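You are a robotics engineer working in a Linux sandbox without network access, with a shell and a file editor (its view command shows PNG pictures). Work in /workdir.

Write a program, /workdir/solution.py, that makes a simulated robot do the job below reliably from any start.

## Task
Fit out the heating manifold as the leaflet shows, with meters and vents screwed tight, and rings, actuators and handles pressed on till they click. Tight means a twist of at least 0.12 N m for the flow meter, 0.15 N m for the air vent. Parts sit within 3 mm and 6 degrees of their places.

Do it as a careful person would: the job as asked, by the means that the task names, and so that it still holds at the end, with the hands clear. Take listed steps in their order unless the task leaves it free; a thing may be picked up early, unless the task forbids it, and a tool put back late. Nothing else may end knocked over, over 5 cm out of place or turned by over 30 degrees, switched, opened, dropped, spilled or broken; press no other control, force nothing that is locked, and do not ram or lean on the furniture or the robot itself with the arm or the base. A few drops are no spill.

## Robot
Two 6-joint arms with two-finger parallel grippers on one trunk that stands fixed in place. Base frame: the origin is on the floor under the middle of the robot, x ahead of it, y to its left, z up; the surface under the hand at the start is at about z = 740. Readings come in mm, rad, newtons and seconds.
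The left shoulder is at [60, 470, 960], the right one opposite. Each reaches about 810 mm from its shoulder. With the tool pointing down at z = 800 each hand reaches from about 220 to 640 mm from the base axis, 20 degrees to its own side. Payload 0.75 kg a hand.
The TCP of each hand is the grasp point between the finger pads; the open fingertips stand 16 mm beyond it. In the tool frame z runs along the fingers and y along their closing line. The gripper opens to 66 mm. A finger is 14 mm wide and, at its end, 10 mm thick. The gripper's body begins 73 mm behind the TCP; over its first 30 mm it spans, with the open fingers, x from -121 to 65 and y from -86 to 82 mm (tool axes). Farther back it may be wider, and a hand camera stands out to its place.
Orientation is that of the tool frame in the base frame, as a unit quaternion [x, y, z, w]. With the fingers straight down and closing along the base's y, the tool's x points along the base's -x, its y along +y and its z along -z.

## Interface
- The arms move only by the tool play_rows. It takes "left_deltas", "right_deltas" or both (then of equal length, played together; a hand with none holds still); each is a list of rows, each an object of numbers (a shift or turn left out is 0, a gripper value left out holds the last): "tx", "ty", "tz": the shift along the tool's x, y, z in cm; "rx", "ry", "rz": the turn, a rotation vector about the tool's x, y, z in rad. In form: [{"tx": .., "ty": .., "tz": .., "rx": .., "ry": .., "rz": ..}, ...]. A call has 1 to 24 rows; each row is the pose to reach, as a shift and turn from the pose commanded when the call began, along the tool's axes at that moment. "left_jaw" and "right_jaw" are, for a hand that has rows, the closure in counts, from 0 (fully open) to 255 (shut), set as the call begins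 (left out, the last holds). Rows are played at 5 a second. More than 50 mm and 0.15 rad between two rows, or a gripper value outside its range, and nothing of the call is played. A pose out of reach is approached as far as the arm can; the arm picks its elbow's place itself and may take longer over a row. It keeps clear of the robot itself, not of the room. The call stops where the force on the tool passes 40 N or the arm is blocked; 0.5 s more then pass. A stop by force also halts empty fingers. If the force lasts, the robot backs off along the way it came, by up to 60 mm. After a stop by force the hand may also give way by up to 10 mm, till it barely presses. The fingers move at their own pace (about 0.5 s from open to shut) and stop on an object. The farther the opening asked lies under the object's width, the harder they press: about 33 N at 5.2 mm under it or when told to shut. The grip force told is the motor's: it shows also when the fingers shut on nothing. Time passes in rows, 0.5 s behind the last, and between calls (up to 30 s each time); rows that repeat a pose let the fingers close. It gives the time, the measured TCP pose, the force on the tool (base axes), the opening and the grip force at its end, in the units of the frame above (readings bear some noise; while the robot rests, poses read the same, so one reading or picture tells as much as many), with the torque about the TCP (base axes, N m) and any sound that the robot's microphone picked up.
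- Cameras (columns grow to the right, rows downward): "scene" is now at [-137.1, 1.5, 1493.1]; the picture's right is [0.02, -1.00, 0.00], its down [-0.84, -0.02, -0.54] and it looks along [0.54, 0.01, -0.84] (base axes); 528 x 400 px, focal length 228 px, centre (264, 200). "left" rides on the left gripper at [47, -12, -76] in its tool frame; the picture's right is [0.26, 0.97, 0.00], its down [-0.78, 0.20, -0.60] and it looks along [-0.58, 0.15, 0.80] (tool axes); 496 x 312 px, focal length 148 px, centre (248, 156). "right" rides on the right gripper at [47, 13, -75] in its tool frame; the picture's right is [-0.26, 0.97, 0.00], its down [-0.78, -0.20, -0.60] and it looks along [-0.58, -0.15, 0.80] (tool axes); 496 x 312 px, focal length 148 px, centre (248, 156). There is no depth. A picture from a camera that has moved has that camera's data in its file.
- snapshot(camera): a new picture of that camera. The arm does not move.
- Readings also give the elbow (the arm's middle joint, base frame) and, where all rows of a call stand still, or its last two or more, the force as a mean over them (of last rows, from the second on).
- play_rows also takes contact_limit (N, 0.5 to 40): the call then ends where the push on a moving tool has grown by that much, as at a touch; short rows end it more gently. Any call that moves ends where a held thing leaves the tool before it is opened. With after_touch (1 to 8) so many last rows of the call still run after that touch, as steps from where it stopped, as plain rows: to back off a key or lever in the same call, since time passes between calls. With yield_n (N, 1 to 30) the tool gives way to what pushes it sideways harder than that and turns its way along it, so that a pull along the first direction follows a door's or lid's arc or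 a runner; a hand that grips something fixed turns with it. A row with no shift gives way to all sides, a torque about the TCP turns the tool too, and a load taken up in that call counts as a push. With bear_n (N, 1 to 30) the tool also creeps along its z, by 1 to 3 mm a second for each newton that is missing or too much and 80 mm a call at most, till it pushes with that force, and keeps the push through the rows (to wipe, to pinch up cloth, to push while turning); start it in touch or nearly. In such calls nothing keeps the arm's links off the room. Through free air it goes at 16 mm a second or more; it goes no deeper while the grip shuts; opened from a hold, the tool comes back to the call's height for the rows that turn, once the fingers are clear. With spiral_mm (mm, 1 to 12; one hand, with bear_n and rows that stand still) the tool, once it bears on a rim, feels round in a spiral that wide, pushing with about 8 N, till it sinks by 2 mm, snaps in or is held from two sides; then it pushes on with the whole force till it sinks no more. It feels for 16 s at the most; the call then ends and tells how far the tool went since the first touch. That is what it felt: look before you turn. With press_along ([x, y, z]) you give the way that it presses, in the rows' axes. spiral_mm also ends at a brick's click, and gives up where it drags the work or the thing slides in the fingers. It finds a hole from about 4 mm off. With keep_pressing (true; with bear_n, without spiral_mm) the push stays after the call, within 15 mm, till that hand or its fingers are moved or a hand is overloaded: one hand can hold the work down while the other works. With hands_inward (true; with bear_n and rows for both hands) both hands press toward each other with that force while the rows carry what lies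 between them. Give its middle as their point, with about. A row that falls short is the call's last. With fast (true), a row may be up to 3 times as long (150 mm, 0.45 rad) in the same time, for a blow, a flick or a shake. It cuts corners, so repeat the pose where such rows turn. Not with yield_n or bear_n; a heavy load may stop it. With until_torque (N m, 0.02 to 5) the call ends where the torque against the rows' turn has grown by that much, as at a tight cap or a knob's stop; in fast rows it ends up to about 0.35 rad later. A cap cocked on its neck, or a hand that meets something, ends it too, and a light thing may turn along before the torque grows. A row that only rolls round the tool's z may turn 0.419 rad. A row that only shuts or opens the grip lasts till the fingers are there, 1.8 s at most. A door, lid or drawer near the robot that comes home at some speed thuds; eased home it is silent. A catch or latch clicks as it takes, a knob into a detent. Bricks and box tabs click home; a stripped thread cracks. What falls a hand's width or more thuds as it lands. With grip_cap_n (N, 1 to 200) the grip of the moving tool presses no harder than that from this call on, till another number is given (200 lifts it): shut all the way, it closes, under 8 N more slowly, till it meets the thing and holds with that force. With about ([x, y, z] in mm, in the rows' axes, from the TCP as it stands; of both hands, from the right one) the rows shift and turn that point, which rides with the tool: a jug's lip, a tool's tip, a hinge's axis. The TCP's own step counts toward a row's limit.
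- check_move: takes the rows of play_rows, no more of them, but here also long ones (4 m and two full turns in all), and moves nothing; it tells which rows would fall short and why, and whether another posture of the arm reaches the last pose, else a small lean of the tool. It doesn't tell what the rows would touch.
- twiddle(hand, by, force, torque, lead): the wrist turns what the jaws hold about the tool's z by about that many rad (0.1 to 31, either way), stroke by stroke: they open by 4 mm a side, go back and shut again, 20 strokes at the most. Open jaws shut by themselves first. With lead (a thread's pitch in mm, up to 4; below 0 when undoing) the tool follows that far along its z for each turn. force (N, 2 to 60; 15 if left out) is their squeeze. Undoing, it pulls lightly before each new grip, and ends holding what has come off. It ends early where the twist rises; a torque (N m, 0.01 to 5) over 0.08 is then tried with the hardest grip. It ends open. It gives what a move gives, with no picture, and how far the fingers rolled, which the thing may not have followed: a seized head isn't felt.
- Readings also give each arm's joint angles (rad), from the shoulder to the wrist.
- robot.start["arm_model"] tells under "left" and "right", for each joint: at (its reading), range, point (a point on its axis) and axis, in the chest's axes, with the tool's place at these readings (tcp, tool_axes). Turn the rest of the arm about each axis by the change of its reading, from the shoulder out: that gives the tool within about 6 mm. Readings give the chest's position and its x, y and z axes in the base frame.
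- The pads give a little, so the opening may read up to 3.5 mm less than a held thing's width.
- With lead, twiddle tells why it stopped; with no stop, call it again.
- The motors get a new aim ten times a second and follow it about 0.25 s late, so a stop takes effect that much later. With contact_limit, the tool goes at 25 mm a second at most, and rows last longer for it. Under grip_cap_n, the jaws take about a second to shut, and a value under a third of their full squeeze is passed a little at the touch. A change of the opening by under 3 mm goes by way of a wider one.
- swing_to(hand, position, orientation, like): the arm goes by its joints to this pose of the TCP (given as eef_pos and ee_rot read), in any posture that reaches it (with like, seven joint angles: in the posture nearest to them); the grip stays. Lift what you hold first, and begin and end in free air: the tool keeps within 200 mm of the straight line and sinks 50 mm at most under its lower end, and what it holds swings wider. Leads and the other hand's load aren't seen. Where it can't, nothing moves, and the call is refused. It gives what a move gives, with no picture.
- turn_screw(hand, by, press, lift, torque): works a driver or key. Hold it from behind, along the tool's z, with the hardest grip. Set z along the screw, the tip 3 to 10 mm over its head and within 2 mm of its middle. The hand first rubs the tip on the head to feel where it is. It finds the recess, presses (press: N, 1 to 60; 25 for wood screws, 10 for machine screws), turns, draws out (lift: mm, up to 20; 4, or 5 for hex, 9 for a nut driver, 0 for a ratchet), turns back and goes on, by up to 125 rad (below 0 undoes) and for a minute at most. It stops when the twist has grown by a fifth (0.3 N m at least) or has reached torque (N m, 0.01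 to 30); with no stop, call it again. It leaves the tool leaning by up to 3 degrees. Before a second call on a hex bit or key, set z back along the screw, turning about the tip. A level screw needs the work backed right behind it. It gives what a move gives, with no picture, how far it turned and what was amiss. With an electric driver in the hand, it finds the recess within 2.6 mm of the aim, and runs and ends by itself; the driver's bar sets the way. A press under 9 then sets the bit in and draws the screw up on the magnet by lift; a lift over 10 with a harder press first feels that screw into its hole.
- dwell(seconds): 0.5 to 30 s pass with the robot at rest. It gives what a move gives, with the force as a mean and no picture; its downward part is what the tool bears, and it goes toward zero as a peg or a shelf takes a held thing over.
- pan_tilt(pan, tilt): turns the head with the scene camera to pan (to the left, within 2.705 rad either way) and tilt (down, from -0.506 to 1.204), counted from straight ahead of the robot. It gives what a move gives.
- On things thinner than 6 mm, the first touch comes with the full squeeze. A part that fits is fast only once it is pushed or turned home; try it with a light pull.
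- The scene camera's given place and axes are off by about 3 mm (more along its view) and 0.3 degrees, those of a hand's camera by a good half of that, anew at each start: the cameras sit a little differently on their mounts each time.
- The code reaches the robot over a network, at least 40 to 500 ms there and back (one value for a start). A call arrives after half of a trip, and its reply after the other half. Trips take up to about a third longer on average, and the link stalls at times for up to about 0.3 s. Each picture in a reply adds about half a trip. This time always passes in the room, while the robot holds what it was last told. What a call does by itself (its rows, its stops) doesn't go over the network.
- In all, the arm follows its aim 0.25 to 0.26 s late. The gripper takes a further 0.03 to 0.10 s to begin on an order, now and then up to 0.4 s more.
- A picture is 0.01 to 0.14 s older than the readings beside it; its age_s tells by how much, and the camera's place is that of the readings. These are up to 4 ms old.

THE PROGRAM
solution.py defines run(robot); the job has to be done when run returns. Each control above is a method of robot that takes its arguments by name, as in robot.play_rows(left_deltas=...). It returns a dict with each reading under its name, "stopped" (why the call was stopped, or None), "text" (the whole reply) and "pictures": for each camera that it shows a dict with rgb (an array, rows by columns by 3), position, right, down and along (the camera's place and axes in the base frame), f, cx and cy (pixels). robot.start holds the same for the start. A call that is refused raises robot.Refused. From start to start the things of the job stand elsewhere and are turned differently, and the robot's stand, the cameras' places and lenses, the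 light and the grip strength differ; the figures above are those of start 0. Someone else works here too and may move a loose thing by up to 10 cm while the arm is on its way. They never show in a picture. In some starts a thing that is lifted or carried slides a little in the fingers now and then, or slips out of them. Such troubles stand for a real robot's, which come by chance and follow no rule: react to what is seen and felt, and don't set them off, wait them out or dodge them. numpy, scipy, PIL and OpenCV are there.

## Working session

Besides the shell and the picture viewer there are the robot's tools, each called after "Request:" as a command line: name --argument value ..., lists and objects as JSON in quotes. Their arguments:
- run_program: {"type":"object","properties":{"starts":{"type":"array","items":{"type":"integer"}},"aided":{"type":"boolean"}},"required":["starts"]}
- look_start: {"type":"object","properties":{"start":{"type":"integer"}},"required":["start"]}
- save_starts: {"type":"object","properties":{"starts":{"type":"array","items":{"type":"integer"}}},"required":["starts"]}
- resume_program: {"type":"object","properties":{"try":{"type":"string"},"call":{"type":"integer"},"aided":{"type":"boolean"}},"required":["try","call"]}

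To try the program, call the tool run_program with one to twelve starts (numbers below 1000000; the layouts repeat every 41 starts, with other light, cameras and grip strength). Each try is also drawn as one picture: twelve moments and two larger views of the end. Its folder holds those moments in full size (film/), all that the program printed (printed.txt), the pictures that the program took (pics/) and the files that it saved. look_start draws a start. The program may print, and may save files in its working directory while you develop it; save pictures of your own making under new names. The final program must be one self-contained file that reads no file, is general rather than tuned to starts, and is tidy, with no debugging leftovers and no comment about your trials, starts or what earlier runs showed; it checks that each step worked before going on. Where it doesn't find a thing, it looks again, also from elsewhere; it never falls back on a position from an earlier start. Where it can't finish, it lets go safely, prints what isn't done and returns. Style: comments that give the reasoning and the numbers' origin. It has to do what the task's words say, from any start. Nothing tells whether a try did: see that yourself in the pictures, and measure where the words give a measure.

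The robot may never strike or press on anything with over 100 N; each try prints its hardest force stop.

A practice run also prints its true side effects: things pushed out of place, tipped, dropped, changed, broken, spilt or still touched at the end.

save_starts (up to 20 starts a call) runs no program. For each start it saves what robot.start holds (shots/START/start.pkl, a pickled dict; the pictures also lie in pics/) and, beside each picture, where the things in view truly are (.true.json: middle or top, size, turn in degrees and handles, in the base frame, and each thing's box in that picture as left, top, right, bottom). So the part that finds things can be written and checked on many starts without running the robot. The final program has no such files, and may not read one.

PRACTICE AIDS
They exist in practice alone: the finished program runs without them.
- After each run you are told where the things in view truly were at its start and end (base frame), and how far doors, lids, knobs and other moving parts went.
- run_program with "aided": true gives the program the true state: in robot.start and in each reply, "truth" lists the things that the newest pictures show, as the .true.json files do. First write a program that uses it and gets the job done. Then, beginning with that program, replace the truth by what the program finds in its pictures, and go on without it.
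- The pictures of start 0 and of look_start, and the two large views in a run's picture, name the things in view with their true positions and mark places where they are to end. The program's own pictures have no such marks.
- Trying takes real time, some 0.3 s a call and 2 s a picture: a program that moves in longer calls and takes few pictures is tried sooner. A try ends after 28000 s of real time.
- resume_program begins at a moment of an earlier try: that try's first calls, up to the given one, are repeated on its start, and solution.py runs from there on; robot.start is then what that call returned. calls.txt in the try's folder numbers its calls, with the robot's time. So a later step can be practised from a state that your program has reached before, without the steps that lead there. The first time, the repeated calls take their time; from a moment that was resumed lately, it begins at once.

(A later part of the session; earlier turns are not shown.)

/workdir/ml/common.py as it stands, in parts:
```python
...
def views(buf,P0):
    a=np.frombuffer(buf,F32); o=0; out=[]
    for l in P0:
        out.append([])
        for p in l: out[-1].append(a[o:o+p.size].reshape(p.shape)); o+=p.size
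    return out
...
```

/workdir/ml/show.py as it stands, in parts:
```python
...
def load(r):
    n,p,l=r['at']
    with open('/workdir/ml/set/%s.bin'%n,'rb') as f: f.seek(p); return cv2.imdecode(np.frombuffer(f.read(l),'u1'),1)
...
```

View /workdir/runs/043_start374/film.png

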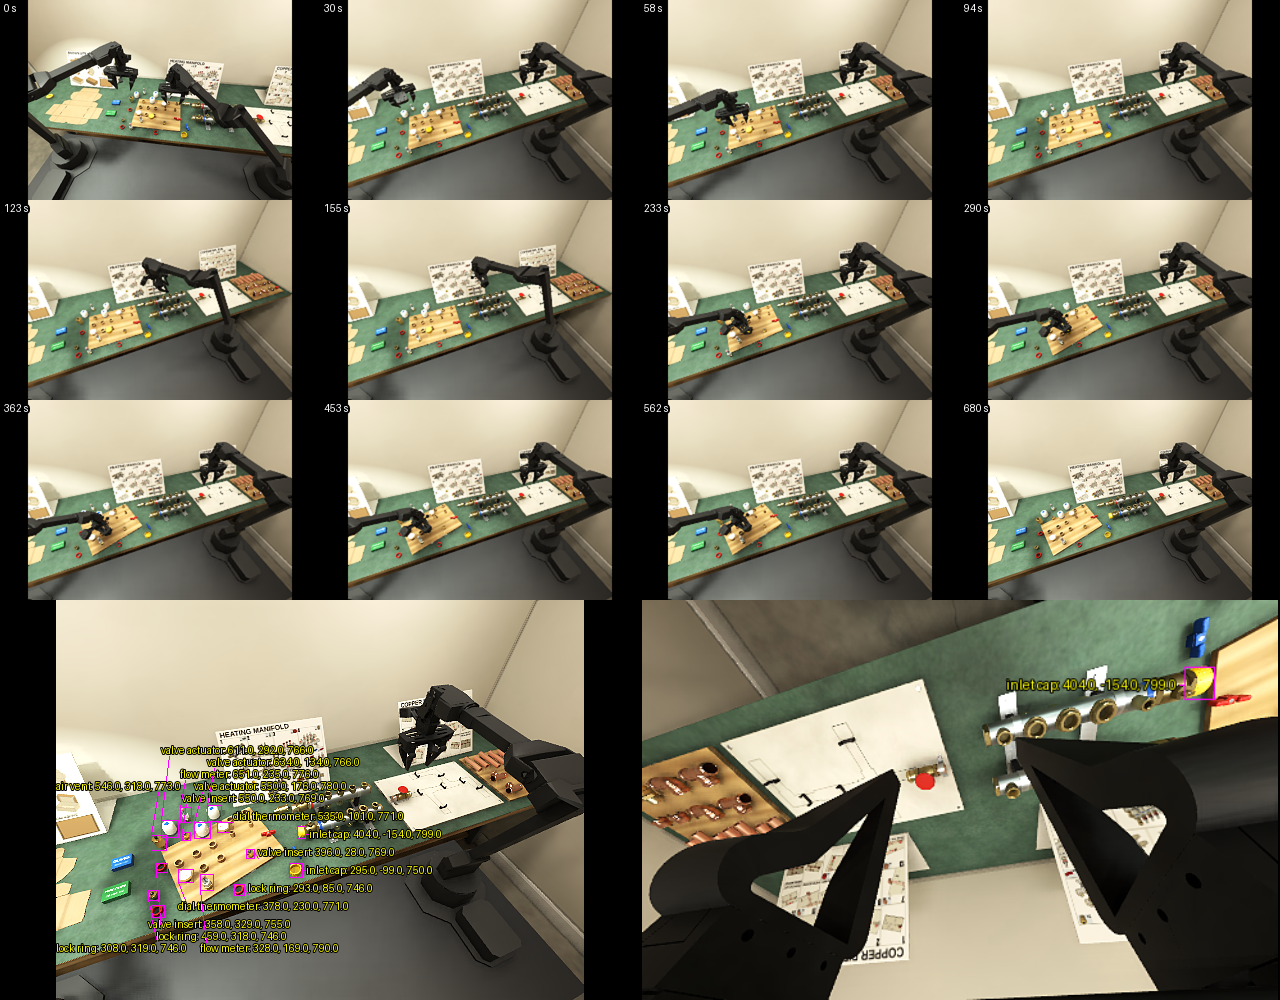

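```bash
cd /workdir; cut -c1-170 runs/043_start446/log.txt | grep -v release | sed -n 3,70p
```

```text
[74 p32 t133 c19] wedged [('inlet cap', array([ 15., 136.,  24.]))]
[74 p32 t133 c19] inlet cap on the blue bar at -187: the left arm goes for the inlet cap at [470. 228. 764.]
[86 p34 t172 c20] the inlet cap slipped out
[91 p35 t177 c21] inlet cap on the blue bar at -187: the left arm goes for the inlet cap at [455. 229. 764.]
[102 p37 t197 c21] the inlet cap slipped out
[107 p38 t203 c22] inlet cap on the blue bar at -187: the left arm goes for the inlet cap at [465. 224. 767.]
[110 p39 t212 c22] there is no room for the hand
[112 p40 t213 c23] inlet cap on the blue bar at -187: the left arm goes for the thermometer at [476. 175. 771.]
[129 p43 t244 c25] inlet cap on the blue bar at -187: the left arm goes for the inlet cap at [463. 224. 764.]
[146 p45 t278 c25]    tug 0 left 0.0 F [ 1.  2. -3.] w 37.6 slid [0. 0.] 0.0 true-est [-3.4  4.4 -0.2] tilt 1 1
[164 p46 t309 c25]    tug 1 left 0.0 F [ 1. -1. -3.] w 37.8 slid [0. 0.] 0.0 true-est [-3.2  3.3  0.4] tilt 2 1
[179 p47 t335 c25]    tug 2 left 0.0 F [ 1. -0. -3.] w 37.7 slid [0. 0.] 0.0 true-est [-4.3  3.9  0.6] tilt 2 1
[194 p48 t362 c26]    tug 3 left 0.0 F [ 1.  0. -3.] w 37.5 slid [0. 0.] 0.0 true-est [-3.8  4.   1.1] tilt 2 1
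[208 p49 t387 c26]    tug 4 left 0.0 F [ 2.  0. -3.] w 37.4 slid [0. 0.] 0.0 true-est [-3.9  3.6  2.1] tilt 2 1
[224 p50 t415 c26]    tug 5 left 0.0 F [ 0.  0. -2.] w 37.7 slid [0. 0.] 0.0 true-est [-3.6  3.5  3. ] tilt 2 1
[240 p51 t443 c26]    tug 6 left 0.0 F [ 2.  0. -3.] w 38.0 slid [0. 0.] 0.0 true-est [-4.9  3.5  3.1] tilt 2 1
[254 p52 t468 c26]    tug 7 left 0.0 F [ 1.  1. -3.] w 37.5 slid [0. 0.] 0.0 true-est [-4.4  3.6  3.4] tilt 2 2
[270 p53 t496 c27]    tug 8 left 0.0 F [ 1. -0. -4.] w 37.8 slid [0. 0.] 0.0 true-est [-4.8  4.   3.6] tilt 2 1
[285 p54 t522 c27]    tug 9 left 0.0 F [ 2. -2. -4.] w 37.4 slid [0. 0.] 0.0 true-est [-3.8  4.2  3.2] tilt 6 4
[303 p55 t551 c27]    tug 10 left 0.0 F [ 2. -1. -4.] w 37.6 slid [0. 0.] 0.0 true-est [-4.8  4.5  4.4] tilt 8 5
[318 p56 t577 c27]    tug 11 left 0.0 F [ 1. -1. -4.] w 37.5 slid [0. 0.] 0.0 true-est [-4.6  3.8  4.8] tilt 10 7
[330 p57 t598 c27]    tug 12 left 0.0 F [ 1. -1. -4.] w 37.5 slid [0. 0.] 0.0 true-est [-4.3  3.9  5.5] tilt 11 9
[346 p58 t625 c28]    tug 13 left 0.0 F [ 3. -1. -4.] w 37.6 slid [0. 0.] 0.0 true-est [-3.3  3.6  2.7] tilt 13 11
[363 p59 t653 c28]    tug 14 left 0.0 F [ 2.  0. -3.] w 37.2 slid [0. 0.] 0.0 true-est [-2.6  3.9  1.1] tilt 15 12
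[375 p60 t674 c28]    tug 15 left 0.0 F [ 2. -1. -3.] w 38.1 slid [0. 0.] 0.0 true-est [-3.6  3.5  1.2] tilt 23 13
[389 p61 t700 c28]    tug 16 left 0.0 F [ 2. -0. -4.] w 37.5 slid [0. 0.] 0.0 true-est [-3.4  3.6  0.9] tilt 24 22
[404 p62 t727 c29]    tug 17 left 0.0 F [ 1.  0. -4.] w 37.9 slid [0. 0.] 0.0 true-est [-2.9  3.7  0.1] tilt 24 23
[417 p63 t751 c29]    tug 18 left 0.0 F [ 1. -1. -4.] w 37.4 slid [0. 0.] 0.0 true-est [-2.3  4.  -0.5] tilt 24 24
[432 p64 t778 c29]    tug 19 left 0.0 F [ 1. -1.  2.] w 37.4 slid [0. 0.] 0.0 true-est [-2.9  3.9 -0.6] tilt 26 25
[435 p65 t782 c29] the inlet cap isn't where it was
[438 p66 t785 c30] inlet cap on the blue bar at -187: the left arm goes for the inlet cap at [461. 226. 771.]
[452 p69 t812 c30]    aim  marks 2 [ 453.83 -345.9   269.93] w 37.5 slid [ 0.3 -0.2] 1.2 true-est [-1.9  3.9  1. ] tilt 92 91
[454 p70 t815 c30]    aim  marks 4 [ 455.08 -345.97  270.43] w 37.5 slid [ 0.4 -0.3] 0.5 true-est [-2.5  4.5  1. ] tilt 91 89
[456 p70 t818 c30]    over, lean 36 left left 23.9 F [-3.  4.  2.] w 37.5 slid [ 0.4 -0.3] 0.5 true-est [-2.4  3.9  0.8] tilt 78 76
[457 p70 t821 c30]    slide (6.5, -3.5, 0.24434609527920614) left 15.0 F [-4.  7.  1.] w 37.5 slid [ 0.4 -0.3] 0.5 true-est [-1.9  3.8  1.1] tilt 78 76
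[458 p70 t824 c30]    slide (10, -3, 0) left 5.5 F [ 1. -2. -0.] w 37.5 slid [ 0.4 -0.3] 0.5 true-est [-1.4  4.3  1.1] tilt 92 90
[459 p70 t826 c30]    slide [20.  0.  0.] left -0.4 F [-8. 17.  5.] w 37.5 slid [ 0.4 -0.3] 0.5 true-est [-2.4  4.2  1.2] tilt 91 89
[465 p71 t840 c30]    inspect seen 1.00 out -0.2 sd 0.9 off 0.0 tilt 2 [-2.   3.8 -1. ] 90
[465 p71 t840 c30] DONE inlet cap on the blue bar at -187 [-2.   3.8 -1. ] 90
[466 p71 t844 c30] END real 1261 s; not done: ['flow meter on the red bar at 50', 'flow meter on the red bar at 0']
```

```bash
cd /workdir; cat > t80.py <<'EOF'
import sys,pickle,numpy as np,os
sys.path.insert(0,'/workdir'); sys.path.insert(0,'/workdir/src')
f=open('runs/%s/views.pkl'%sys.argv[1],'rb'); k=0
while True:
    try: v=pickle.load(f)
    except EOFError: break
    T=v['truth'] or []; c=[t for t in T if t['name']=='inlet cap' and t['centre'][1]>110 and t['centre'][0]>380]; b=[t for t in T if t['name']=='manifold kit board']; k+=1
    if v['call']>75: print(v['call'],c and (c[0]['centre'],c[0]['tilt']),b and (b[0]['centre'],b[0]['tilt'],b[0]['yaw']))
EOF
python t80.py 043_start446 | cut -c1-120 | head -40; echo; python t80.py 043_start405 | cut -c1-120 | head -50; ls runs/043_start446/ck | tr '\n' ' '
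```

```text
78 ([467.0, 232.0, 765.0], 0) ([452.0, 95.0, 758.0], 0, -90.0)
80 ([467.0, 232.0, 765.0], 0) ([452.0, 95.0, 758.0], 0, -90.0)
91 ([452.0, 233.0, 764.0], 0) ([445.0, 98.0, 758.0], 0, -86.0)
94 ([452.0, 233.0, 764.0], 0) []
96 ([452.0, 233.0, 764.0], 0) []
107 ([460.0, 228.0, 765.0], 1) []
110 ([460.0, 228.0, 765.0], 1) ([449.0, 94.0, 758.0], 0, -88.0)
112 ([460.0, 228.0, 765.0], 1) ([449.0, 94.0, 758.0], 0, -88.0)
114 ([460.0, 228.0, 765.0], 1) ([449.0, 94.0, 758.0], 0, -88.0)
116 ([460.0, 228.0, 765.0], 1) ([449.0, 94.0, 758.0], 0, -88.0)
125 ([460.0, 228.0, 765.0], 1) []
131 ([460.0, 228.0, 765.0], 1) []
134 ([460.0, 228.0, 765.0], 1) ([449.0, 94.0, 758.0], 0, -88.0)
149 ([456.0, 231.0, 765.0], 2) ([446.0, 97.0, 758.0], 0, -88.0)
167 ([459.0, 231.0, 766.0], 2) ([447.0, 97.0, 758.0], 0, -88.0)
182 ([461.0, 230.0, 767.0], 3) ([449.0, 97.0, 758.0], 0, -88.0)
197 ([463.0, 230.0, 768.0], 3) ([450.0, 97.0, 758.0], 0, -89.0)
211 ([462.0, 231.0, 768.0], 3) ([449.0, 97.0, 758.0], 0, -88.0)
227 ([463.0, 231.0, 769.0], 3) ([450.0, 97.0, 758.0], 0, -89.0)
243 ([463.0, 231.0, 770.0], 3) ([450.0, 97.0, 758.0], 0, -89.0)
257 ([464.0, 231.0, 770.0], 3) ([451.0, 97.0, 758.0], 0, -89.0)
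273 ([463.0, 231.0, 771.0], 3) ([450.0, 98.0, 758.0], 0, -89.0)
288 ([464.0, 232.0, 773.0], 7) ([450.0, 98.0, 758.0], 0, -89.0)
306 ([465.0, 232.0, 773.0], 8) ([451.0, 98.0, 758.0], 0, -89.0)
321 ([464.0, 233.0, 775.0], 10) ([450.0, 99.0, 758.0], 0, -89.0)
333 ([464.0, 233.0, 776.0], 12) ([449.0, 99.0, 758.0], 0, -89.0)
349 ([464.0, 234.0, 777.0], 13) ([449.0, 99.0, 758.0], 0, -89.0)
366 ([465.0, 234.0, 778.0], 15) ([450.0, 99.0, 758.0], 0, -89.0)
378 ([469.0, 233.0, 782.0], 24) ([451.0, 98.0, 758.0], 0, -89.0)
392 ([469.0, 233.0, 783.0], 24) ([451.0, 97.0, 758.0], 0, -89.0)
407 ([467.0, 234.0, 784.0], 24) ([450.0, 98.0, 758.0], 0, -89.0)
420 ([466.0, 235.0, 785.0], 25) ([449.0, 98.0, 758.0], 0, -89.0)
435 ([458.0, 230.0, 772.0], 27) ([451.0, 96.0, 758.0], 0, -89.0)
438 ([458.0, 230.0, 772.0], 27) []
440 ([458.0, 230.0, 772.0], 27) ([451.0, 96.0, 758.0], 0, -89.0)
442 ([458.0, 230.0, 772.0], 27) ([451.0, 96.0, 758.0], 0, -89.0)
452 [] ([451.0, 96.0, 758.0], 0, -89.0)
454 [] ([451.0, 96.0, 758.0], 0, -89.0)
465 [] ([451.0, 96.0, 758.0], 0, -89.0)

78 ([467.0, 232.0, 765.0], 0) ([452.0, 95.0, 758.0], 0, -90.0)
80 ([467.0, 232.0, 765.0], 0) ([452.0, 95.0, 758.0], 0, -90.0)
92 ([462.0, 233.0, 764.0], 0) ([449.0, 97.0, 758.0], 0, -89.0)
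95 ([462.0, 233.0, 764.0], 0) []
98 ([462.0, 233.0, 764.0], 0) ([449.0, 97.0, 758.0], 0, -89.0)
108 ([467.0, 235.0, 764.0], 0) ([450.0, 100.0, 758.0], 0, -91.0)
111 ([467.0, 235.0, 764.0], 0) []
113 ([467.0, 235.0, 764.0], 0) []
126 ([469.0, 233.0, 764.0], 0) []
128 ([469.0, 233.0, 764.0], 0) []
131 ([469.0, 233.0, 764.0], 0) ([451.0, 100.0, 758.0], 0, -91.0)
144 ([473.0, 233.0, 764.0], 0) ([455.0, 98.0, 758.0], 0, -91.0)
147 ([473.0, 233.0, 764.0], 0) []
149 ([473.0, 233.0, 764.0], 0) []
159 ([493.0, 230.0, 765.0], 2) []
162 ([493.0, 230.0, 765.0], 2) ([467.0, 98.0, 758.0], 0, -94.0)
164 ([493.0, 230.0, 765.0], 2) ([467.0, 98.0, 758.0], 0, -94.0)
178 ([488.0, 231.0, 766.0], 3) ([465.0, 99.0, 758.0], 0, -93.0)
195 ([477.0, 235.0, 767.0], 3) ([458.0, 102.0, 758.0], 0, -91.0)
210 ([467.0, 236.0, 777.0], 2) ([452.0, 103.0, 764.0], 2, -90.0)
233 ([468.0, 235.0, 768.0], 2) ([452.0, 102.0, 758.0], 0, -90.0)
248 ([465.0, 235.0, 768.0], 2) ([450.0, 102.0, 758.0], 0, -90.0)
265 ([463.0, 235.0, 769.0], 3) ([449.0, 102.0, 758.0], 0, -89.0)
278 ([464.0, 234.0, 770.0], 2) ([449.0, 101.0, 758.0], 0, -89.0)
293 ([465.0, 234.0, 770.0], 3) ([450.0, 101.0, 758.0], 0, -90.0)
306 ([463.0, 235.0, 772.0], 6) ([448.0, 101.0, 758.0], 0, -89.0)
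323 ([465.0, 234.0, 771.0], 3) ([450.0, 100.0, 758.0], 0, -90.0)
340 ([464.0, 233.0, 772.0], 3) ([449.0, 100.0, 758.0], 0, -89.0)
355 ([464.0, 233.0, 773.0], 3) ([449.0, 99.0, 758.0], 0, -90.0)
369 ([464.0, 233.0, 773.0], 3) ([449.0, 100.0, 758.0], 0, -89.0)
386 ([463.0, 233.0, 774.0], 3) ([448.0, 99.0, 758.0], 0, -89.0)
400 ([464.0, 232.0, 774.0], 3) ([449.0, 99.0, 758.0], 0, -90.0)
416 ([464.0, 232.0, 775.0], 4) ([449.0, 99.0, 758.0], 0, -90.0)
432 ([464.0, 232.0, 776.0], 4) ([449.0, 98.0, 758.0], 0, -90.0)
448 ([465.0, 231.0, 776.0], 4) ([450.0, 97.0, 758.0], 0, -90.0)
461 ([465.0, 231.0, 777.0], 4) ([449.0, 97.0, 758.0], 0, -90.0)
475 ([464.0, 231.0, 778.0], 4) ([449.0, 97.0, 758.0], 0, -90.0)
489 ([467.0, 230.0, 781.0], 13) ([449.0, 96.0, 758.0], 0, -90.0)
504 ([460.0, 230.0, 772.0], 29) ([448.0, 98.0, 758.0], 0, -89.0)
507 ([460.0, 230.0, 772.0], 29) []
509 ([460.0, 230.0, 772.0], 29) ([448.0, 98.0, 758.0], 0, -89.0)
512 ([460.0, 230.0, 772.0], 29) ([448.0, 98.0, 758.0], 0, -89.0)
521 [] ([448.0, 98.0, 758.0], 0, -89.0)
525 ([510.0, 338.0, 857.0], 2) ([448.0, 98.0, 758.0], 0, -89.0)
533 ([488.0, 345.0, 750.0], 0) ([448.0, 98.0, 758.0], 0, -89.0)
535 ([488.0, 345.0, 750.0], 0) []
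538 ([488.0, 345.0, 750.0], 0) ([448.0, 98.0, 758.0], 0, -89.0)
549 [] ([448.0, 98.0, 758.0], 0, -89.0)
551 [] ([448.0, 98.0, 758.0], 0, -89.0)
566 [] ([448.0, 98.0, 758.0], 0, -89.0)
107.pkl 112.pkl 129.pkl 438.pkl 461.pkl 74.pkl 91.pkl 
```

```bash
cd /workdir; cat src/f_scene.py
```

```text
from e_net import *  # DEV

# ---------------------------------------------------------------- what is where

def misfit(difference, weight):
    """Squared length of a difference, in spreads."""
    return difference @ weight @ difference


def loosened(weight, spread):
    return np.linalg.inv(np.linalg.inv(weight) + spread ** 2 * np.eye(3))


def robust_mean(values, weights, start):
    """The weighted mean of vectors near start, and its weight; those some spreads off count little."""
    mean = start
    for _ in range(4):
        shares = [weight / (1 + misfit(value - mean, weight) / 8) for value, weight in zip(values, weights)]
        mean = np.linalg.solve(sum(shares), sum(share @ value for share, value in zip(shares, values)))
    return mean, sum(shares)


class Thing(Sighting):
    """Something that has been sighted, with its pose from all its sightings.

    prior: points to where its top is thought to be apart from the pictures, as long as the log odds for that.
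    """

    def __init__(self, sighting, scene, prior=None):
        super().__init__(sighting.mark, sighting.middle, sighting.axis, sighting.wing)
        self.kind = KINDS[self.mark] if self.mark < PORT else None
        self.scene, self.sightings, self.belief = scene, [], 0.0
        self.prior = 0.1 * sighting.axis_toward(EZ) if prior is None else prior
        self.add(sighting)

    def add(self, sighting):
        self.sightings = sorted(self.sightings, key=lambda s: -np.trace(s.axis_weight))[:11] + [sighting]
        # True things mostly get log odds over 3 from the finder, look-alikes under 1.
        self.belief = min(self.belief + np.clip(sighting.evidence / 3, 0, 1), 4.0)
        self.middle, self.weight = robust_mean([s.middle for s in self.sightings], [s.weight for s in self.sightings], self.middle)
        self.fuse_axes()
        if self.kind:
            self.rest()
        elif self.mark == CORNER:
            covariance = np.linalg.inv(self.weight)
            self.middle = self.middle + covariance[2] * (TABLE_Z - self.middle[2]) / covariance[2, 2]

    def fuse_axes(self):
        """Starts from the line that most sightings agree with; a vote then tells the top from the foot."""
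        def support(candidate):
            return sum(np.trace(s.axis_weight) ** 0.5 * np.exp(-(norm(np.cross(s.axis, candidate.axis)) / 0.35) ** 2)
                       for s in self.sightings)

        line = max(self.sightings, key=support).axis
        axis, self.axis_weight = robust_mean([s.axis_toward(line) for s in self.sightings],
                                             [s.axis_weight for s in self.sightings], line)
        vote = sum(s.odds_toward(line) for s in self.sightings) + self.prior @ line
        self.axis, self.odds = unit(-axis if vote < 0 else axis), abs(vote)
        if is_winged(self.mark):
            self.wing = np.linalg.eigh(sum(np.trace(s.weight) * np.outer(s.wing, s.wing) for s in self.sightings))[1][:, 2]

    def rest(self):
        """Sharpens the pose by what holds the part up: a picture tells height less well than the flat table does."""
        tilt = angle(self.axis, EZ) / DEG
        floors, level = self.scene.floors_at(self.middle, self.kind.radius + 2)
        # Only these tilts are stable on level ground; in a sleeve or at an edge others are, too.
        nearest = min([0, 180] + list(self.kind.rests), key=lambda rest: abs(rest - tilt))
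        if abs(nearest - tilt) < (12 if level else 4):
            self.axis = unit(self.axis * [1, 1, 0] + 1e-9 * EX) * np.sin(nearest * DEG) + EZ * np.cos(nearest * DEG)
        if is_winged(self.mark) and abs(self.wing[2]) < 0.12:
            self.wing = unit(self.wing * [1, 1, 0])
        covariance = np.linalg.inv(self.weight)
        gap = min((floor + self.kind.lowest(self.pose[:3, :3]) - self.middle[2] for floor in floors), key=abs)
        variance = covariance[2, 2] + (0.5 if level else 1.0) ** 2
        if abs(gap) < 1.5 + 2.5 * variance ** 0.5:
            self.middle = self.middle + covariance[2] * gap / variance
            self.weight = self.weight + np.outer(EZ, EZ) / (variance - covariance[2, 2])

    def doubt(self, touched=False):
        """Lets the next pictures decide where it is; if it was touched, also how it lies."""
        if touched:
            self.sightings = [Sighting(self.mark, self.middle, self.axis, self.wing, 3.0, 0.3)]
            self.prior = self.odds / 2 * self.axis
        for s in self.sightings:
            s.middle, s.weight = self.middle, np.eye(3) / (4.0 * len(self.sightings))
        self.weight = np.eye(3) / 4.0


class Fixture:
    """The manifold or the board: a known pattern of marks, standing on the table at some x, y and yaw."""

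    def __init__(self):
        self.state, self.weight = None, None
        self.first_pose = None
        self.agreeing = 0      # marks that the last picture showed in their places
        self.missed = 0        # marks looked for in vain since it was last seen well

    @property
    def pose(self):
        return pose([*self.state[:2], TABLE_Z], turn(self.state[2] * EZ))

    def find(self, things, marks, least):
        """Tries every yaw with every thing as every mark of its class; keeps the pose that explains the most."""
        pairs = [(thing, local[:3, 3]) for thing in things for mark, local in marks
                 if thing.mark == mark and abs(thing.middle[2] - TABLE_Z - local[2, 3]) < 10]
        if len(pairs) < least:
            return False
        seen, local = np.array([t.middle[:2] for t, _ in pairs]), np.array([local for _, local in pairs])
        worth = np.array([min(thing.belief, 3) for thing, _ in pairs])
        best = (0,)
        for yaw in np.arange(0, 360, 1.5) * DEG:
            origins = seen - (local @ turn(yaw * EZ).T)[:, :2]
            distances = norm(origins[:, None] - origins)
            scores = np.exp(-(distances / 5) ** 2) @ worth
            if scores.max() > best[0]:
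                best = scores.max(), [*origins[scores.argmax()], yaw], distances[scores.argmax()] < 7
        if np.sum(best[2]) < least:
            return False
        self.state, self.weight, self.missed = np.array(best[1]), np.diag([0.01, 0.01, 100.0]), 0
        self.update([pair for pair, agrees in zip(pairs, best[2]) if agrees])
        if self.first_pose is None:
            self.first_pose = self.pose
        return True

    def update(self, pairs):
        """Takes in (sighting, where that lies in the fixture's frame) pairs; returns how many agree."""
        before, weight, agreeing = self.state, self.weight, 0
        for _ in range(5):
            weight, pull, agreeing = self.weight.copy(), self.weight @ (before - self.state), 0
            for sighting, local in pairs:
                lever = self.pose[:3, :3] @ local
                miss = sighting.middle - self.pose[:3, 3] - lever
                slope = np.column_stack([EX, EY, np.cross(EZ, lever)])
                off = misfit(miss, sighting.weight)
                share = slope.T @ sighting.weight / (1 + off / 6)
                weight, pull, agreeing = weight + share @ slope, pull + share @ miss, agreeing + (off < 20)
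            self.state = self.state + np.linalg.solve(weight, pull)
        self.weight = weight
        return agreeing

    def doubt(self, spread):
        """It may have shifted by this much, and turned by as much at 150 mm from its middle."""
        self.weight = np.linalg.inv(np.linalg.inv(self.weight) + np.diag([spread, spread, spread / 150]) ** 2)


class Scene:
    """Keeps track of the manifold, the board, the loose parts and whatever else is in the way."""

    def __init__(self):
        self.eyes, self.seats = Eyes(), leaflet_steps()
        self.manifold, self.board = Fixture(), Fixture()
        self.things = []
        self.table_edge = 0.0      # x of the table's near edge
        self.located = False       # whether the manifold and the board have been found

    @property
    def lost(self):
        """Whether a few pictures in a row have failed to show the manifold or the board where it was."""
        return max(self.manifold.missed, self.board.missed) > 24

    def parts(self, kind=None):
        """The loose parts, the surest first."""
        return sorted((t for t in self.things if t.kind and kind in (None, t.kind)), key=lambda t: -t.belief)

    def forget(self, thing):
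        self.things = [t for t in self.things if t is not thing]

    def expect(self, kind, placed, odds):
        """Notes a part that has just been set down."""
        sighting = Sighting(kind.index, placed[:3, 3], placed[:3, 2], placed[:3, 1], 2.0, 0.1)
        self.things.append(Thing(sighting, self, np.clip(odds, 0.1, 5) * sighting.axis))
        self.things[-1].belief = 2.5

    def missing(self, kind):
        """How many more parts of a kind are needed than are known to lie about."""
        return sum(seat.kind is kind and not seat.filled for seat in self.seats) - sum(t.belief > 1.2 for t in self.parts(kind))

    def seat_pose(self, seat):
        return self.manifold.pose @ seat.local

    def seat_around(self, thing):
        """The open seat that a loose part has got into or onto, if any."""
        for seat in self.seats:
            x, y, out = apply(inverse(self.seat_pose(seat)), [thing.middle])[0]
            if seat.kind is thing.kind and not seat.filled and np.hypot(x, y) < 12 and -6 < out < seat.mouth + 5:
                return seat
        return None

    def wedged(self, thing):
        """Whether a part has got jammed over the wall of one of the board's sleeves."""
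        walls = np.vstack([post(radius, 22, 22, (x, y)) for x, y, radius, _ in SLEEVES])
        return thing.kind.contains(apply(inverse(thing.pose) @ self.board.pose, walls), -4.5).any()

    def floors_at(self, point, radius):
        """The heights on which a part at this point may rest, and whether the ground there is level and bare."""
        if not self.located:
            return (TABLE_Z, TABLE_Z + BOARD_HEIGHT), False
        local = apply(inverse(self.board.pose), [point])[0]
        outside = np.max(np.abs(local[:2]) - BOARD_HALF)
        floors = [TABLE_Z] * int(outside > -radius) + [TABLE_Z + BOARD_HEIGHT] * int(outside < 4)
        by_sleeve = any(np.hypot(local[0] - x, local[1] - y) < r + radius for x, y, r, _ in SLEEVES)
        return floors, len(floors) == 1 and not by_sleeve

    def in_work_area(self, points):
        """The kit's own stretch of the table: from 75 mm past the manifold to 300 mm past the board."""
        return ((apply(inverse(self.manifold.pose), points)[..., 0] < 205)
                & np.all(apply(inverse(self.board.pose), points)[..., :2] < [330, 470], -1))

    def plausible(self, sighting):
        """Whether a sighting can be what it is taken for, rather than a print on the leaflet or a fitted part."""
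        height = sighting.middle[2] - TABLE_Z
        if not -25 < height < (35 if sighting.mark == CORNER else 215):
            return False
        if not self.located:
            return True
        local = apply(inverse(self.manifold.pose), [sighting.middle])[0]
        if sighting.mark >= PORT:
            return sighting.mark != CORNER or (-930 < local[0] < 160 and local[1] > 90)
        on_manifold = abs(local[0] + 40) < 185 and abs(local[1]) < 80
        if any(seat.filled and norm(local - seat.middle) < (22 if seat.kind.index == sighting.mark else 12) for seat in self.seats):
            return False
        # A bare port looks much like a ring or a cap.
        if (any(norm(local - mark + 4 * EZ) < 9 for _, mark in MANIFOLD_MARKS)
                and not any(seat.kind.index == sighting.mark and norm(local - seat.middle) < 15 for seat in self.seats)):
            return False
        return self.in_work_area([sighting.middle])[0] and (height < 75 or on_manifold)

    def manifold_marks(self):
        """The marks that are not covered, and the fitted parts that show well, as (class, pose in the manifold's frame)."""
        filled = [seat for seat in self.seats if seat.filled]
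        marks = [(mark, pose(local, swing(EZ, EX) if mark in (INLET, PLUG) else np.eye(3))) for mark, local in MANIFOLD_MARKS
                 if all(norm((local - seat.middle)[:2]) > 10 for seat in filled)]
        return marks + [(seat.kind.index, seat.local) for seat in filled if seat.done and seat.kind not in (RING, INSERT)]

    def observe(self, view, search=True):
        """Takes in a picture. Without search, only the manifold is looked at."""
        if self.located:
            self.follow(view, self.manifold, self.manifold_marks())
            if search:
                self.follow(view, self.board, BOARD_MARKS)
        if not search:
            return
        expected = [t for t in self.things if view.shows(t.middle, 420) and (t.kind or t.mark >= PACK or not self.located)]
        proposed = [p for p in self.eyes.propose(view) if not PORT <= p.mark <= SLEEVE or not self.located]
        for guess in proposed:
            if PORT <= guess.mark <= PACK:
                guess.axis = -EY if guess.mark in (INLET, PLUG) else EZ
        guesses = [s for s in self.eyes.refine(view, proposed + expected, 1) if s.seen > 0.1]
        sightings = []
        for s in sorted(self.eyes.refine(view, guesses, 2), key=lambda s: s.blur):
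            ray = unit(s.middle - view.eye)
            held = view.load and (norm(s.middle - (view.tool @ view.load.pose)[:3, 3]) < 35 or view.hides(s.middle))
            if s.seen > 0.5 and self.plausible(s) and not held:
                twin = next((o for o in sightings if o.mark == s.mark and norm(np.cross(o.middle - s.middle, ray)) < 9), s)
                twin.evidence = max(twin.evidence, s.evidence)
                sightings += [s] * (twin is s)
        unseen = list(expected)
        for s in sightings:
            offs = [misfit(s.middle - t.middle, np.linalg.inv(np.linalg.inv(s.weight) + np.linalg.inv(t.weight) + 2 * np.eye(3)))
                    if t.mark == s.mark else np.inf for t in self.things]
            if offs and min(offs) < 20:
                thing = self.things[np.argmin(offs)]
                thing.add(s)
                # The refiner alone takes too much for what it is told to expect, so the finder has to agree where it looks.
                if s.evidence > -1.5 or angle(thing.middle - view.eye, -EZ) > Eyes.CONE - 4 * DEG:
                    unseen = [t for t in unseen if t is not thing]
            elif s.evidence > 0.7:
                self.things.append(Thing(s, self))
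        for thing in unseen:
            if not view.hides(thing.middle):
                # A close look from above counts most; from afar, other parts may be in the way.
                thing.belief -= np.interp(norm((thing.middle - view.eye) * [1.6, 1.6, 1]), [220, 480], [1.6, 0.25])
        self.tidy()

    def follow(self, view, fixture, marks):
        """Corrects a fixture's pose by those of its marks that the picture shows."""
        marks = [(mark, local, fixture.pose @ local) for mark, local in marks]
        marks = [m for m in marks if view.shows(m[2][:3, 3], 330) and not view.hides(m[2][:3, 3])]
        sightings = self.eyes.refine(view, [Sighting(mark, t[:3, 3], t[:3, 2], t[:3, 1]) for mark, _, t in marks])
        fixture.doubt(0.3)
        fixture.agreeing = fixture.update([(s, m[1][:3, 3]) for s, m in zip(sightings, marks) if s.seen > 0.6])
        fixture.missed = 0 if fixture.agreeing >= max(2, 0.4 * len(marks)) else fixture.missed + len(marks)

    def tidy(self):
        """Drops what is no longer believed in, and the less certain of two parts in one place."""
        def clash(thing, surer):
            if thing.kind and surer.kind:
                return surer.kind.contains(apply(inverse(surer.pose), [thing.middle]), 3)[0]
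            return thing.mark == surer.mark and norm(thing.middle - surer.middle) < (10 if thing.mark < PACK else 30)

        kept = []
        for thing in sorted(self.things, key=lambda t: -t.belief):
            if thing.belief > 0.2 and not any(norm(thing.middle - t.middle) < 45 and clash(thing, t) for t in kept):
                kept.append(thing)
        self.things = kept

    def locate(self):
        """Finds the manifold and the board among the marks sighted so far."""
        self.located = self.manifold.find(self.things, self.manifold_marks(), 6) and self.board.find(self.things, BOARD_MARKS, 4)
        if self.located:
            self.things = [t for t in self.things if not PORT <= t.mark <= SLEEVE and self.plausible(t)]
            for thing in self.parts():
                thing.rest()
        return self.located

    def leaflet_feet(self):
        """The two foot corners of the kit's leaflet, the right one first, or None. They lie 420 mm apart, roughly along y."""
        corners = [t for t in self.things if t.mark == CORNER and t.belief > 0.6]
        pairs = [(a, b) for a in corners for b in corners if abs(norm(b.middle - a.middle) - 420) < 15
                 and b.middle[1] - a.middle[1] > 395 and apply(inverse(self.board.pose), [b.middle])[0, 1] < 100]
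        return max(pairs, key=lambda pair: pair[0].belief * pair[1].belief, default=None)

    def leaflets(self):
        """The poses of the standing leaflets, each at its right foot corner."""
        feet = self.leaflet_feet()
        if feet:
            standing = [(feet[0].middle, feet[1].middle - feet[0].middle)]
        else:      # not made out: take it to stand right behind the manifold and the board
            standing = [((self.board.pose @ pose([150, y, 0]))[:3, 3], EY) for y in (-560, -380)]
        # A corner farther to the left belongs to the neighbouring job's leaflet; till one has shown, that is taken to be near.
        corners = [t.middle for t in self.things if t.mark == CORNER and t.belief > 1.5]
        corners = [at for at in apply(inverse(self.board.pose), np.reshape(corners, (-1, 3))) if at[1] > 100]
        corners += [[225, 400, 0]] * all(at[1] < 330 for at in corners)
        standing += [(corner, EY) for corner in apply(self.board.pose, corners)]
        return [pose(corner, np.column_stack([unit(foot), unit(np.cross(foot, EZ)), EZ])) for corner, foot in standing]

    def solids(self, without=(), bare=None):
        """Everything that the hands must keep clear of, less some things and what the part on the seat bare will cover."""
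        stand = [block((0, 195), (-900, 900), (0, 840)), block((0, TRUNK_FRONT), (-250, 250), (0, 1600))]
        if not self.located:
            # Nothing is known: anything may stand as high as the manifold, bare or fitted, and a leaflet behind it.
            return np.concatenate([stand, [block((0, 900), (-900, 900), (0, TABLE_Z + 135 + 40 * self.seats[0].filled))],
                                   apply(pose([540, 900, TABLE_Z], turn(-np.pi / 2 * EZ)), LEAFLET_SOLIDS * [4.3, 1, 1])])
        manifold, board = self.manifold.pose, self.board.pose
        groups = [stand, apply(manifold, MANIFOLD_SOLIDS), apply(board, BOARD_SOLIDS),
                  # The neighbouring jobs on both sides.
                  apply(manifold, [block((205, 900), (-300, 500), (0, 130))]),
                  apply(board, [block((-300, 500), (470, 900), (0, 30))])]
        groups += [apply(self.seat_pose(seat), seat.kind.solids) for seat in self.seats if seat.filled]
        groups += [apply(leaflet, LEAFLET_SOLIDS) for leaflet in self.leaflets()]
        for thing in self.things:
            if thing.kind and thing not in without:
                groups.append(apply(thing.pose, thing.kind.solids))
            elif thing.mark == PACK and thing.belief > 1.5:
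                groups.append([post(43, 0, TABLE_Z + 20, thing.middle[:2])])
        solids = np.concatenate(groups)
        if bare is None:
            return solids
        cover = np.abs(apply(bare.local, bare.kind.points) - bare.middle).max(0)[:2] + 1
        return solids[np.any(np.abs(apply(inverse(manifold), solids) - bare.middle)[..., :2] > cover, (1, 2))]
```

```bash
cd /workdir; sed -n 79,104p runs/043_start446/calls.log | cut -c1-200; echo; sed -n 134,150p runs/043_start446/calls.log | cut -c1-200
```

```text
79 162.4 play_rows {'left_deltas': 9, 'left_jaw': 0} 66.0 65.9 [467.7, 234.2, 799.1] [327.7, -489.8, 1059.5] [0.8, 0.5, 1.3] [1.3, 0.2, 0.2] 
80 None snapshot {'camera': 'left'}
81 163.9 play_rows {'left_deltas': 3, 'left_jaw': 73} 46.9 65.9 [467.8, 232.6, 799.1] [327.6, -489.8, 1059.4] [-1.8, -0.2, 0.6] [1.5, 0.1, -0.1] 
82 165.2 play_rows {'left_deltas': 3, 'left_jaw': 73} 46.9 65.9 [467.0, 231.5, 799.0] [327.5, -489.8, 1059.3] [-1.6, 1.3, 0.1] [1.6, -0.2, 0.3] 
83 167.0 play_rows {'left_deltas': 6, 'left_jaw': 73} 46.9 65.9 [466.4, 232.5, 771.7] [327.4, -489.8, 1059.2] [-0.7, 0.7, 0.8] [1.4, 0.0, -0.1] 
84 168.3 play_rows {'left_deltas': 3, 'left_jaw': 73} 46.9 65.9 [466.5, 230.5, 771.2] [327.4, -489.8, 1059.2] [-0.2, -0.4, 0.9] [0.2, 0.6, 0.5] 
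85 169.8 play_rows {'left_deltas': 1, 'left_jaw': 255} 38.6 65.9 [465.6, 230.5, 770.0] [327.3, -489.8, 1059.2] [0.1, 4.1, 1.7] [1.2, -0.5, 0.9] 
86 171.7 play_rows {'left_deltas': 5, 'left_jaw': 255} 0.5 65.9 [465.8, 228.4, 795.5] [327.2, -489.9, 1059.2] [0.5, -0.2, 0.0] [0.9, 0.6, 1.1] stopped in row 5 (left hand): the held thing left the too
87 172.8 play_rows {'left_deltas': 1, 'left_jaw': 222} 8.0 65.9 [466.5, 229.1, 795.6] [327.2, -489.9, 1059.1] [-0.5, 0.6, 0.3] [1.2, -0.3, 1.0] 
88 173.6 swing_to {'hand': 'left'} 8.0 65.9 [466.2, 228.8, 795.6] [327.2, -489.9, 1059.1] [-0.3, 0.1, -1.4] [0.0, 0.1, 0.8] 
89 175.5 play_rows {'left_deltas': 6, 'left_jaw': 222} 8.0 65.9 [466.8, 229.3, 856.2] [327.1, -489.9, 1059.1] [-0.4, 0.3, -2.4] [0.6, 0.3, 0.5] 
90 177.1 play_rows {'left_deltas': 3, 'left_jaw': 0} 65.7 65.9 [466.9, 229.2, 857.1] [327.1, -489.9, 1059.1] [0.3, 0.4, -1.8] [1.0, -0.8, -1.1] 
91 None snapshot {'camera': 'left'}
92 183.4 play_rows {'left_deltas': 23, 'left_jaw': 0} 65.7 65.9 [435.1, 237.9, 879.9] [326.9, -490.1, 1059.1] [1.0, -1.6, -0.2] [0.8, 0.2, 0.0] 
93 186.9 play_rows {'left_deltas': 14, 'left_jaw': 0} 65.7 65.9 [410.8, 231.1, 860.0] [326.9, -490.1, 1059.1] [0.3, -0.3, 1.0] [0.5, -0.9, 0.9] 
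94 None snapshot {'camera': 'left'}
95 189.7 play_rows {'left_deltas': 9, 'left_jaw': 0} 65.7 65.9 [443.6, 228.0, 803.2] [326.9, -490.2, 1059.1] [0.2, -0.1, 1.2] [0.3, -0.6, -0.2] 
96 None snapshot {'camera': 'left'}
97 191.4 play_rows {'left_deltas': 3, 'left_jaw': 66} 48.6 65.9 [444.9, 230.9, 800.3] [326.8, -490.2, 1059.2] [-1.2, 0.8, 0.6] [1.5, -0.3, -0.9] 
98 192.6 play_rows {'left_deltas': 3, 'left_jaw': 66} 48.6 65.9 [447.7, 228.5, 804.5] [326.8, -490.2, 1059.2] [-0.1, -0.6, -0.6] [0.5, 0.3, 0.2] 
99 194.4 play_rows {'left_deltas': 6, 'left_jaw': 66} 48.6 65.9 [448.4, 228.6, 781.4] [326.8, -490.2, 1059.2] [-0.2, 1.0, 1.3] [0.5, 0.3, 0.7] 
100 195.7 play_rows {'left_deltas': 3, 'left_jaw': 66} 48.6 65.9 [446.7, 228.1, 781.3] [326.8, -490.2, 1059.2] [0.6, 0.1, -1.2] [0.5, 0.7, 0.2] 
101 196.7 play_rows {'left_deltas': 1, 'left_jaw': 255} 37.5 65.9 [448.2, 226.2, 787.1] [326.8, -490.2, 1059.2] [-5.9, 0.6, -0.4] [0.1, 0.1, 0.8] 
102 197.4 play_rows {'left_deltas': 5, 'left_jaw': 255} 0.0 65.9 [449.1, 224.3, 792.7] [326.8, -490.2, 1059.2] [-1.6, -0.2, 3.5] [0.6, 0.2, -1.0] stops so far: 1, the hardest at 40 N stopped in row 1 
103 198.4 play_rows {'left_deltas': 1, 'left_jaw': 224} 8.2 65.9 [449.1, 223.2, 792.5] [326.8, -490.2, 1059.2] [-1.5, 0.3, 3.6] [0.7, -0.8, -0.6] stops so far: 1, the hardest at 40 N
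104 199.3 swing_to {'hand': 'left'} 8.2 65.9 [449.0, 223.2, 792.6] [326.8, -490.2, 1059.2] [1.2, -0.2, 2.1] [1.0, 0.2, 0.9] stops so far: 1, the hardest at 40 N

134 None snapshot {'camera': 'left'}
135 258.1 play_rows {'left_deltas': 1, 'left_jaw': 66} 49.1 65.9 [459.9, 228.1, 798.2] [326.7, -490.3, 1059.5] [0.1, -0.3, 1.2] [-0.2, -0.2, -0.8] stops so far: 1, the hardest at 40 N
136 259.9 play_rows {'left_deltas': 6, 'left_jaw': 66} 49.1 65.9 [460.3, 228.7, 770.9] [326.7, -490.3, 1059.5] [-1.4, 1.6, 1.3] [-0.4, -0.9, 0.0] stops so far: 1, the hardest at 40 N
137 261.2 play_rows {'left_deltas': 3, 'left_jaw': 66} 49.1 65.9 [460.8, 227.5, 770.1] [326.7, -490.3, 1059.5] [-1.8, 0.0, 1.1] [-0.4, -0.2, 0.3] stops so far: 1, the hardest at 40 N
138 262.2 play_rows {'left_deltas': 1, 'left_jaw': 255} 37.3 65.9 [460.7, 227.8, 770.0] [326.7, -490.3, 1059.5] [0.9, -0.5, 4.2] [0.3, -0.2, 0.2] stops so far: 1, the hardest at 40 N
139 263.9 play_rows {'left_deltas': 5, 'left_jaw': 255} 37.3 65.9 [455.5, 230.6, 782.4] [326.7, -490.3, 1059.5] [1.5, -0.8, -10.5] [0.0, 0.3, 0.2] stops so far: 1, the hardest at 40 N
140 266.1 play_rows {'left_deltas': 8, 'left_jaw': 255} 37.3 65.9 [455.6, 230.8, 783.4] [326.7, -490.3, 1059.5] [1.6, -1.9, -10.3] [-0.6, -0.2, -0.5] stops so far: 1, the hardest at 40 N
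141 268.3 play_rows {'left_deltas': 8, 'left_jaw': 255} 37.3 65.9 [456.0, 230.5, 784.1] [326.7, -490.3, 1059.5] [1.6, -1.3, -10.5] [-0.2, 0.2, 0.8] stops so far: 1, the hardest at 40 N
142 270.6 play_rows {'left_deltas': 8, 'left_jaw': 255} 37.3 65.9 [456.1, 230.0, 784.8] [326.7, -490.3, 1059.5] [1.1, -1.3, -10.5] [-0.1, 0.4, -0.4] stops so far: 1, the hardest at 40 N
143 272.8 play_rows {'left_deltas': 8, 'left_jaw': 255} 37.3 65.9 [456.3, 229.9, 785.3] [326.6, -490.3, 1059.5] [1.1, -2.5, -10.3] [-0.4, 0.1, -0.4] stops so far: 1, the hardest at 40 N
144 275.1 play_rows {'left_deltas': 8, 'left_jaw': 255} 37.3 65.9 [456.7, 229.8, 785.8] [326.6, -490.3, 1059.5] [1.0, -1.5, -9.2] [0.8, 1.3, 0.0] stops so far: 1, the hardest at 40 N
145 277.3 play_rows {'left_deltas': 8, 'left_jaw': 255} 37.3 65.9 [456.8, 229.7, 786.3] [326.6, -490.3, 1059.5] [2.5, -0.6, -9.8] [0.4, 0.0, -0.1] stops so far: 1, the hardest at 40 N
146 278.5 play_rows {'left_deltas': 3, 'left_jaw': 255} 37.6 65.9 [457.0, 230.7, 775.9] [326.6, -490.3, 1059.5] [1.1, 1.6, -3.1] [-0.8, -0.4, 0.1] stops so far: 1, the hardest at 40 N
147 279.6 play_rows {'left_deltas': 1, 'left_jaw': 46} 54.6 65.9 [456.2, 231.5, 775.3] [326.6, -490.3, 1059.5] [0.1, -0.5, 0.3] [0.9, 0.1, -0.2] stops so far: 1, the hardest at 40 N
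148 282.6 play_rows {'left_deltas': 12, 'left_jaw': 46} 54.6 65.9 [456.3, 232.5, 797.3] [326.6, -490.3, 1059.5] [0.4, -0.3, 0.5] [0.1, 0.2, 0.6] stops so far: 1, the hardest at 40 N
149 None snapshot {'camera': 'left'}
150 284.2 play_rows {'left_deltas': 3, 'left_jaw': 66} 48.7 65.9 [456.6, 232.4, 796.5] [326.6, -490.3, 1059.5] [-1.5, 1.6, 1.5] [0.3, 0.0, 0.0] stops so far: 1, the hardest at 40 N
```

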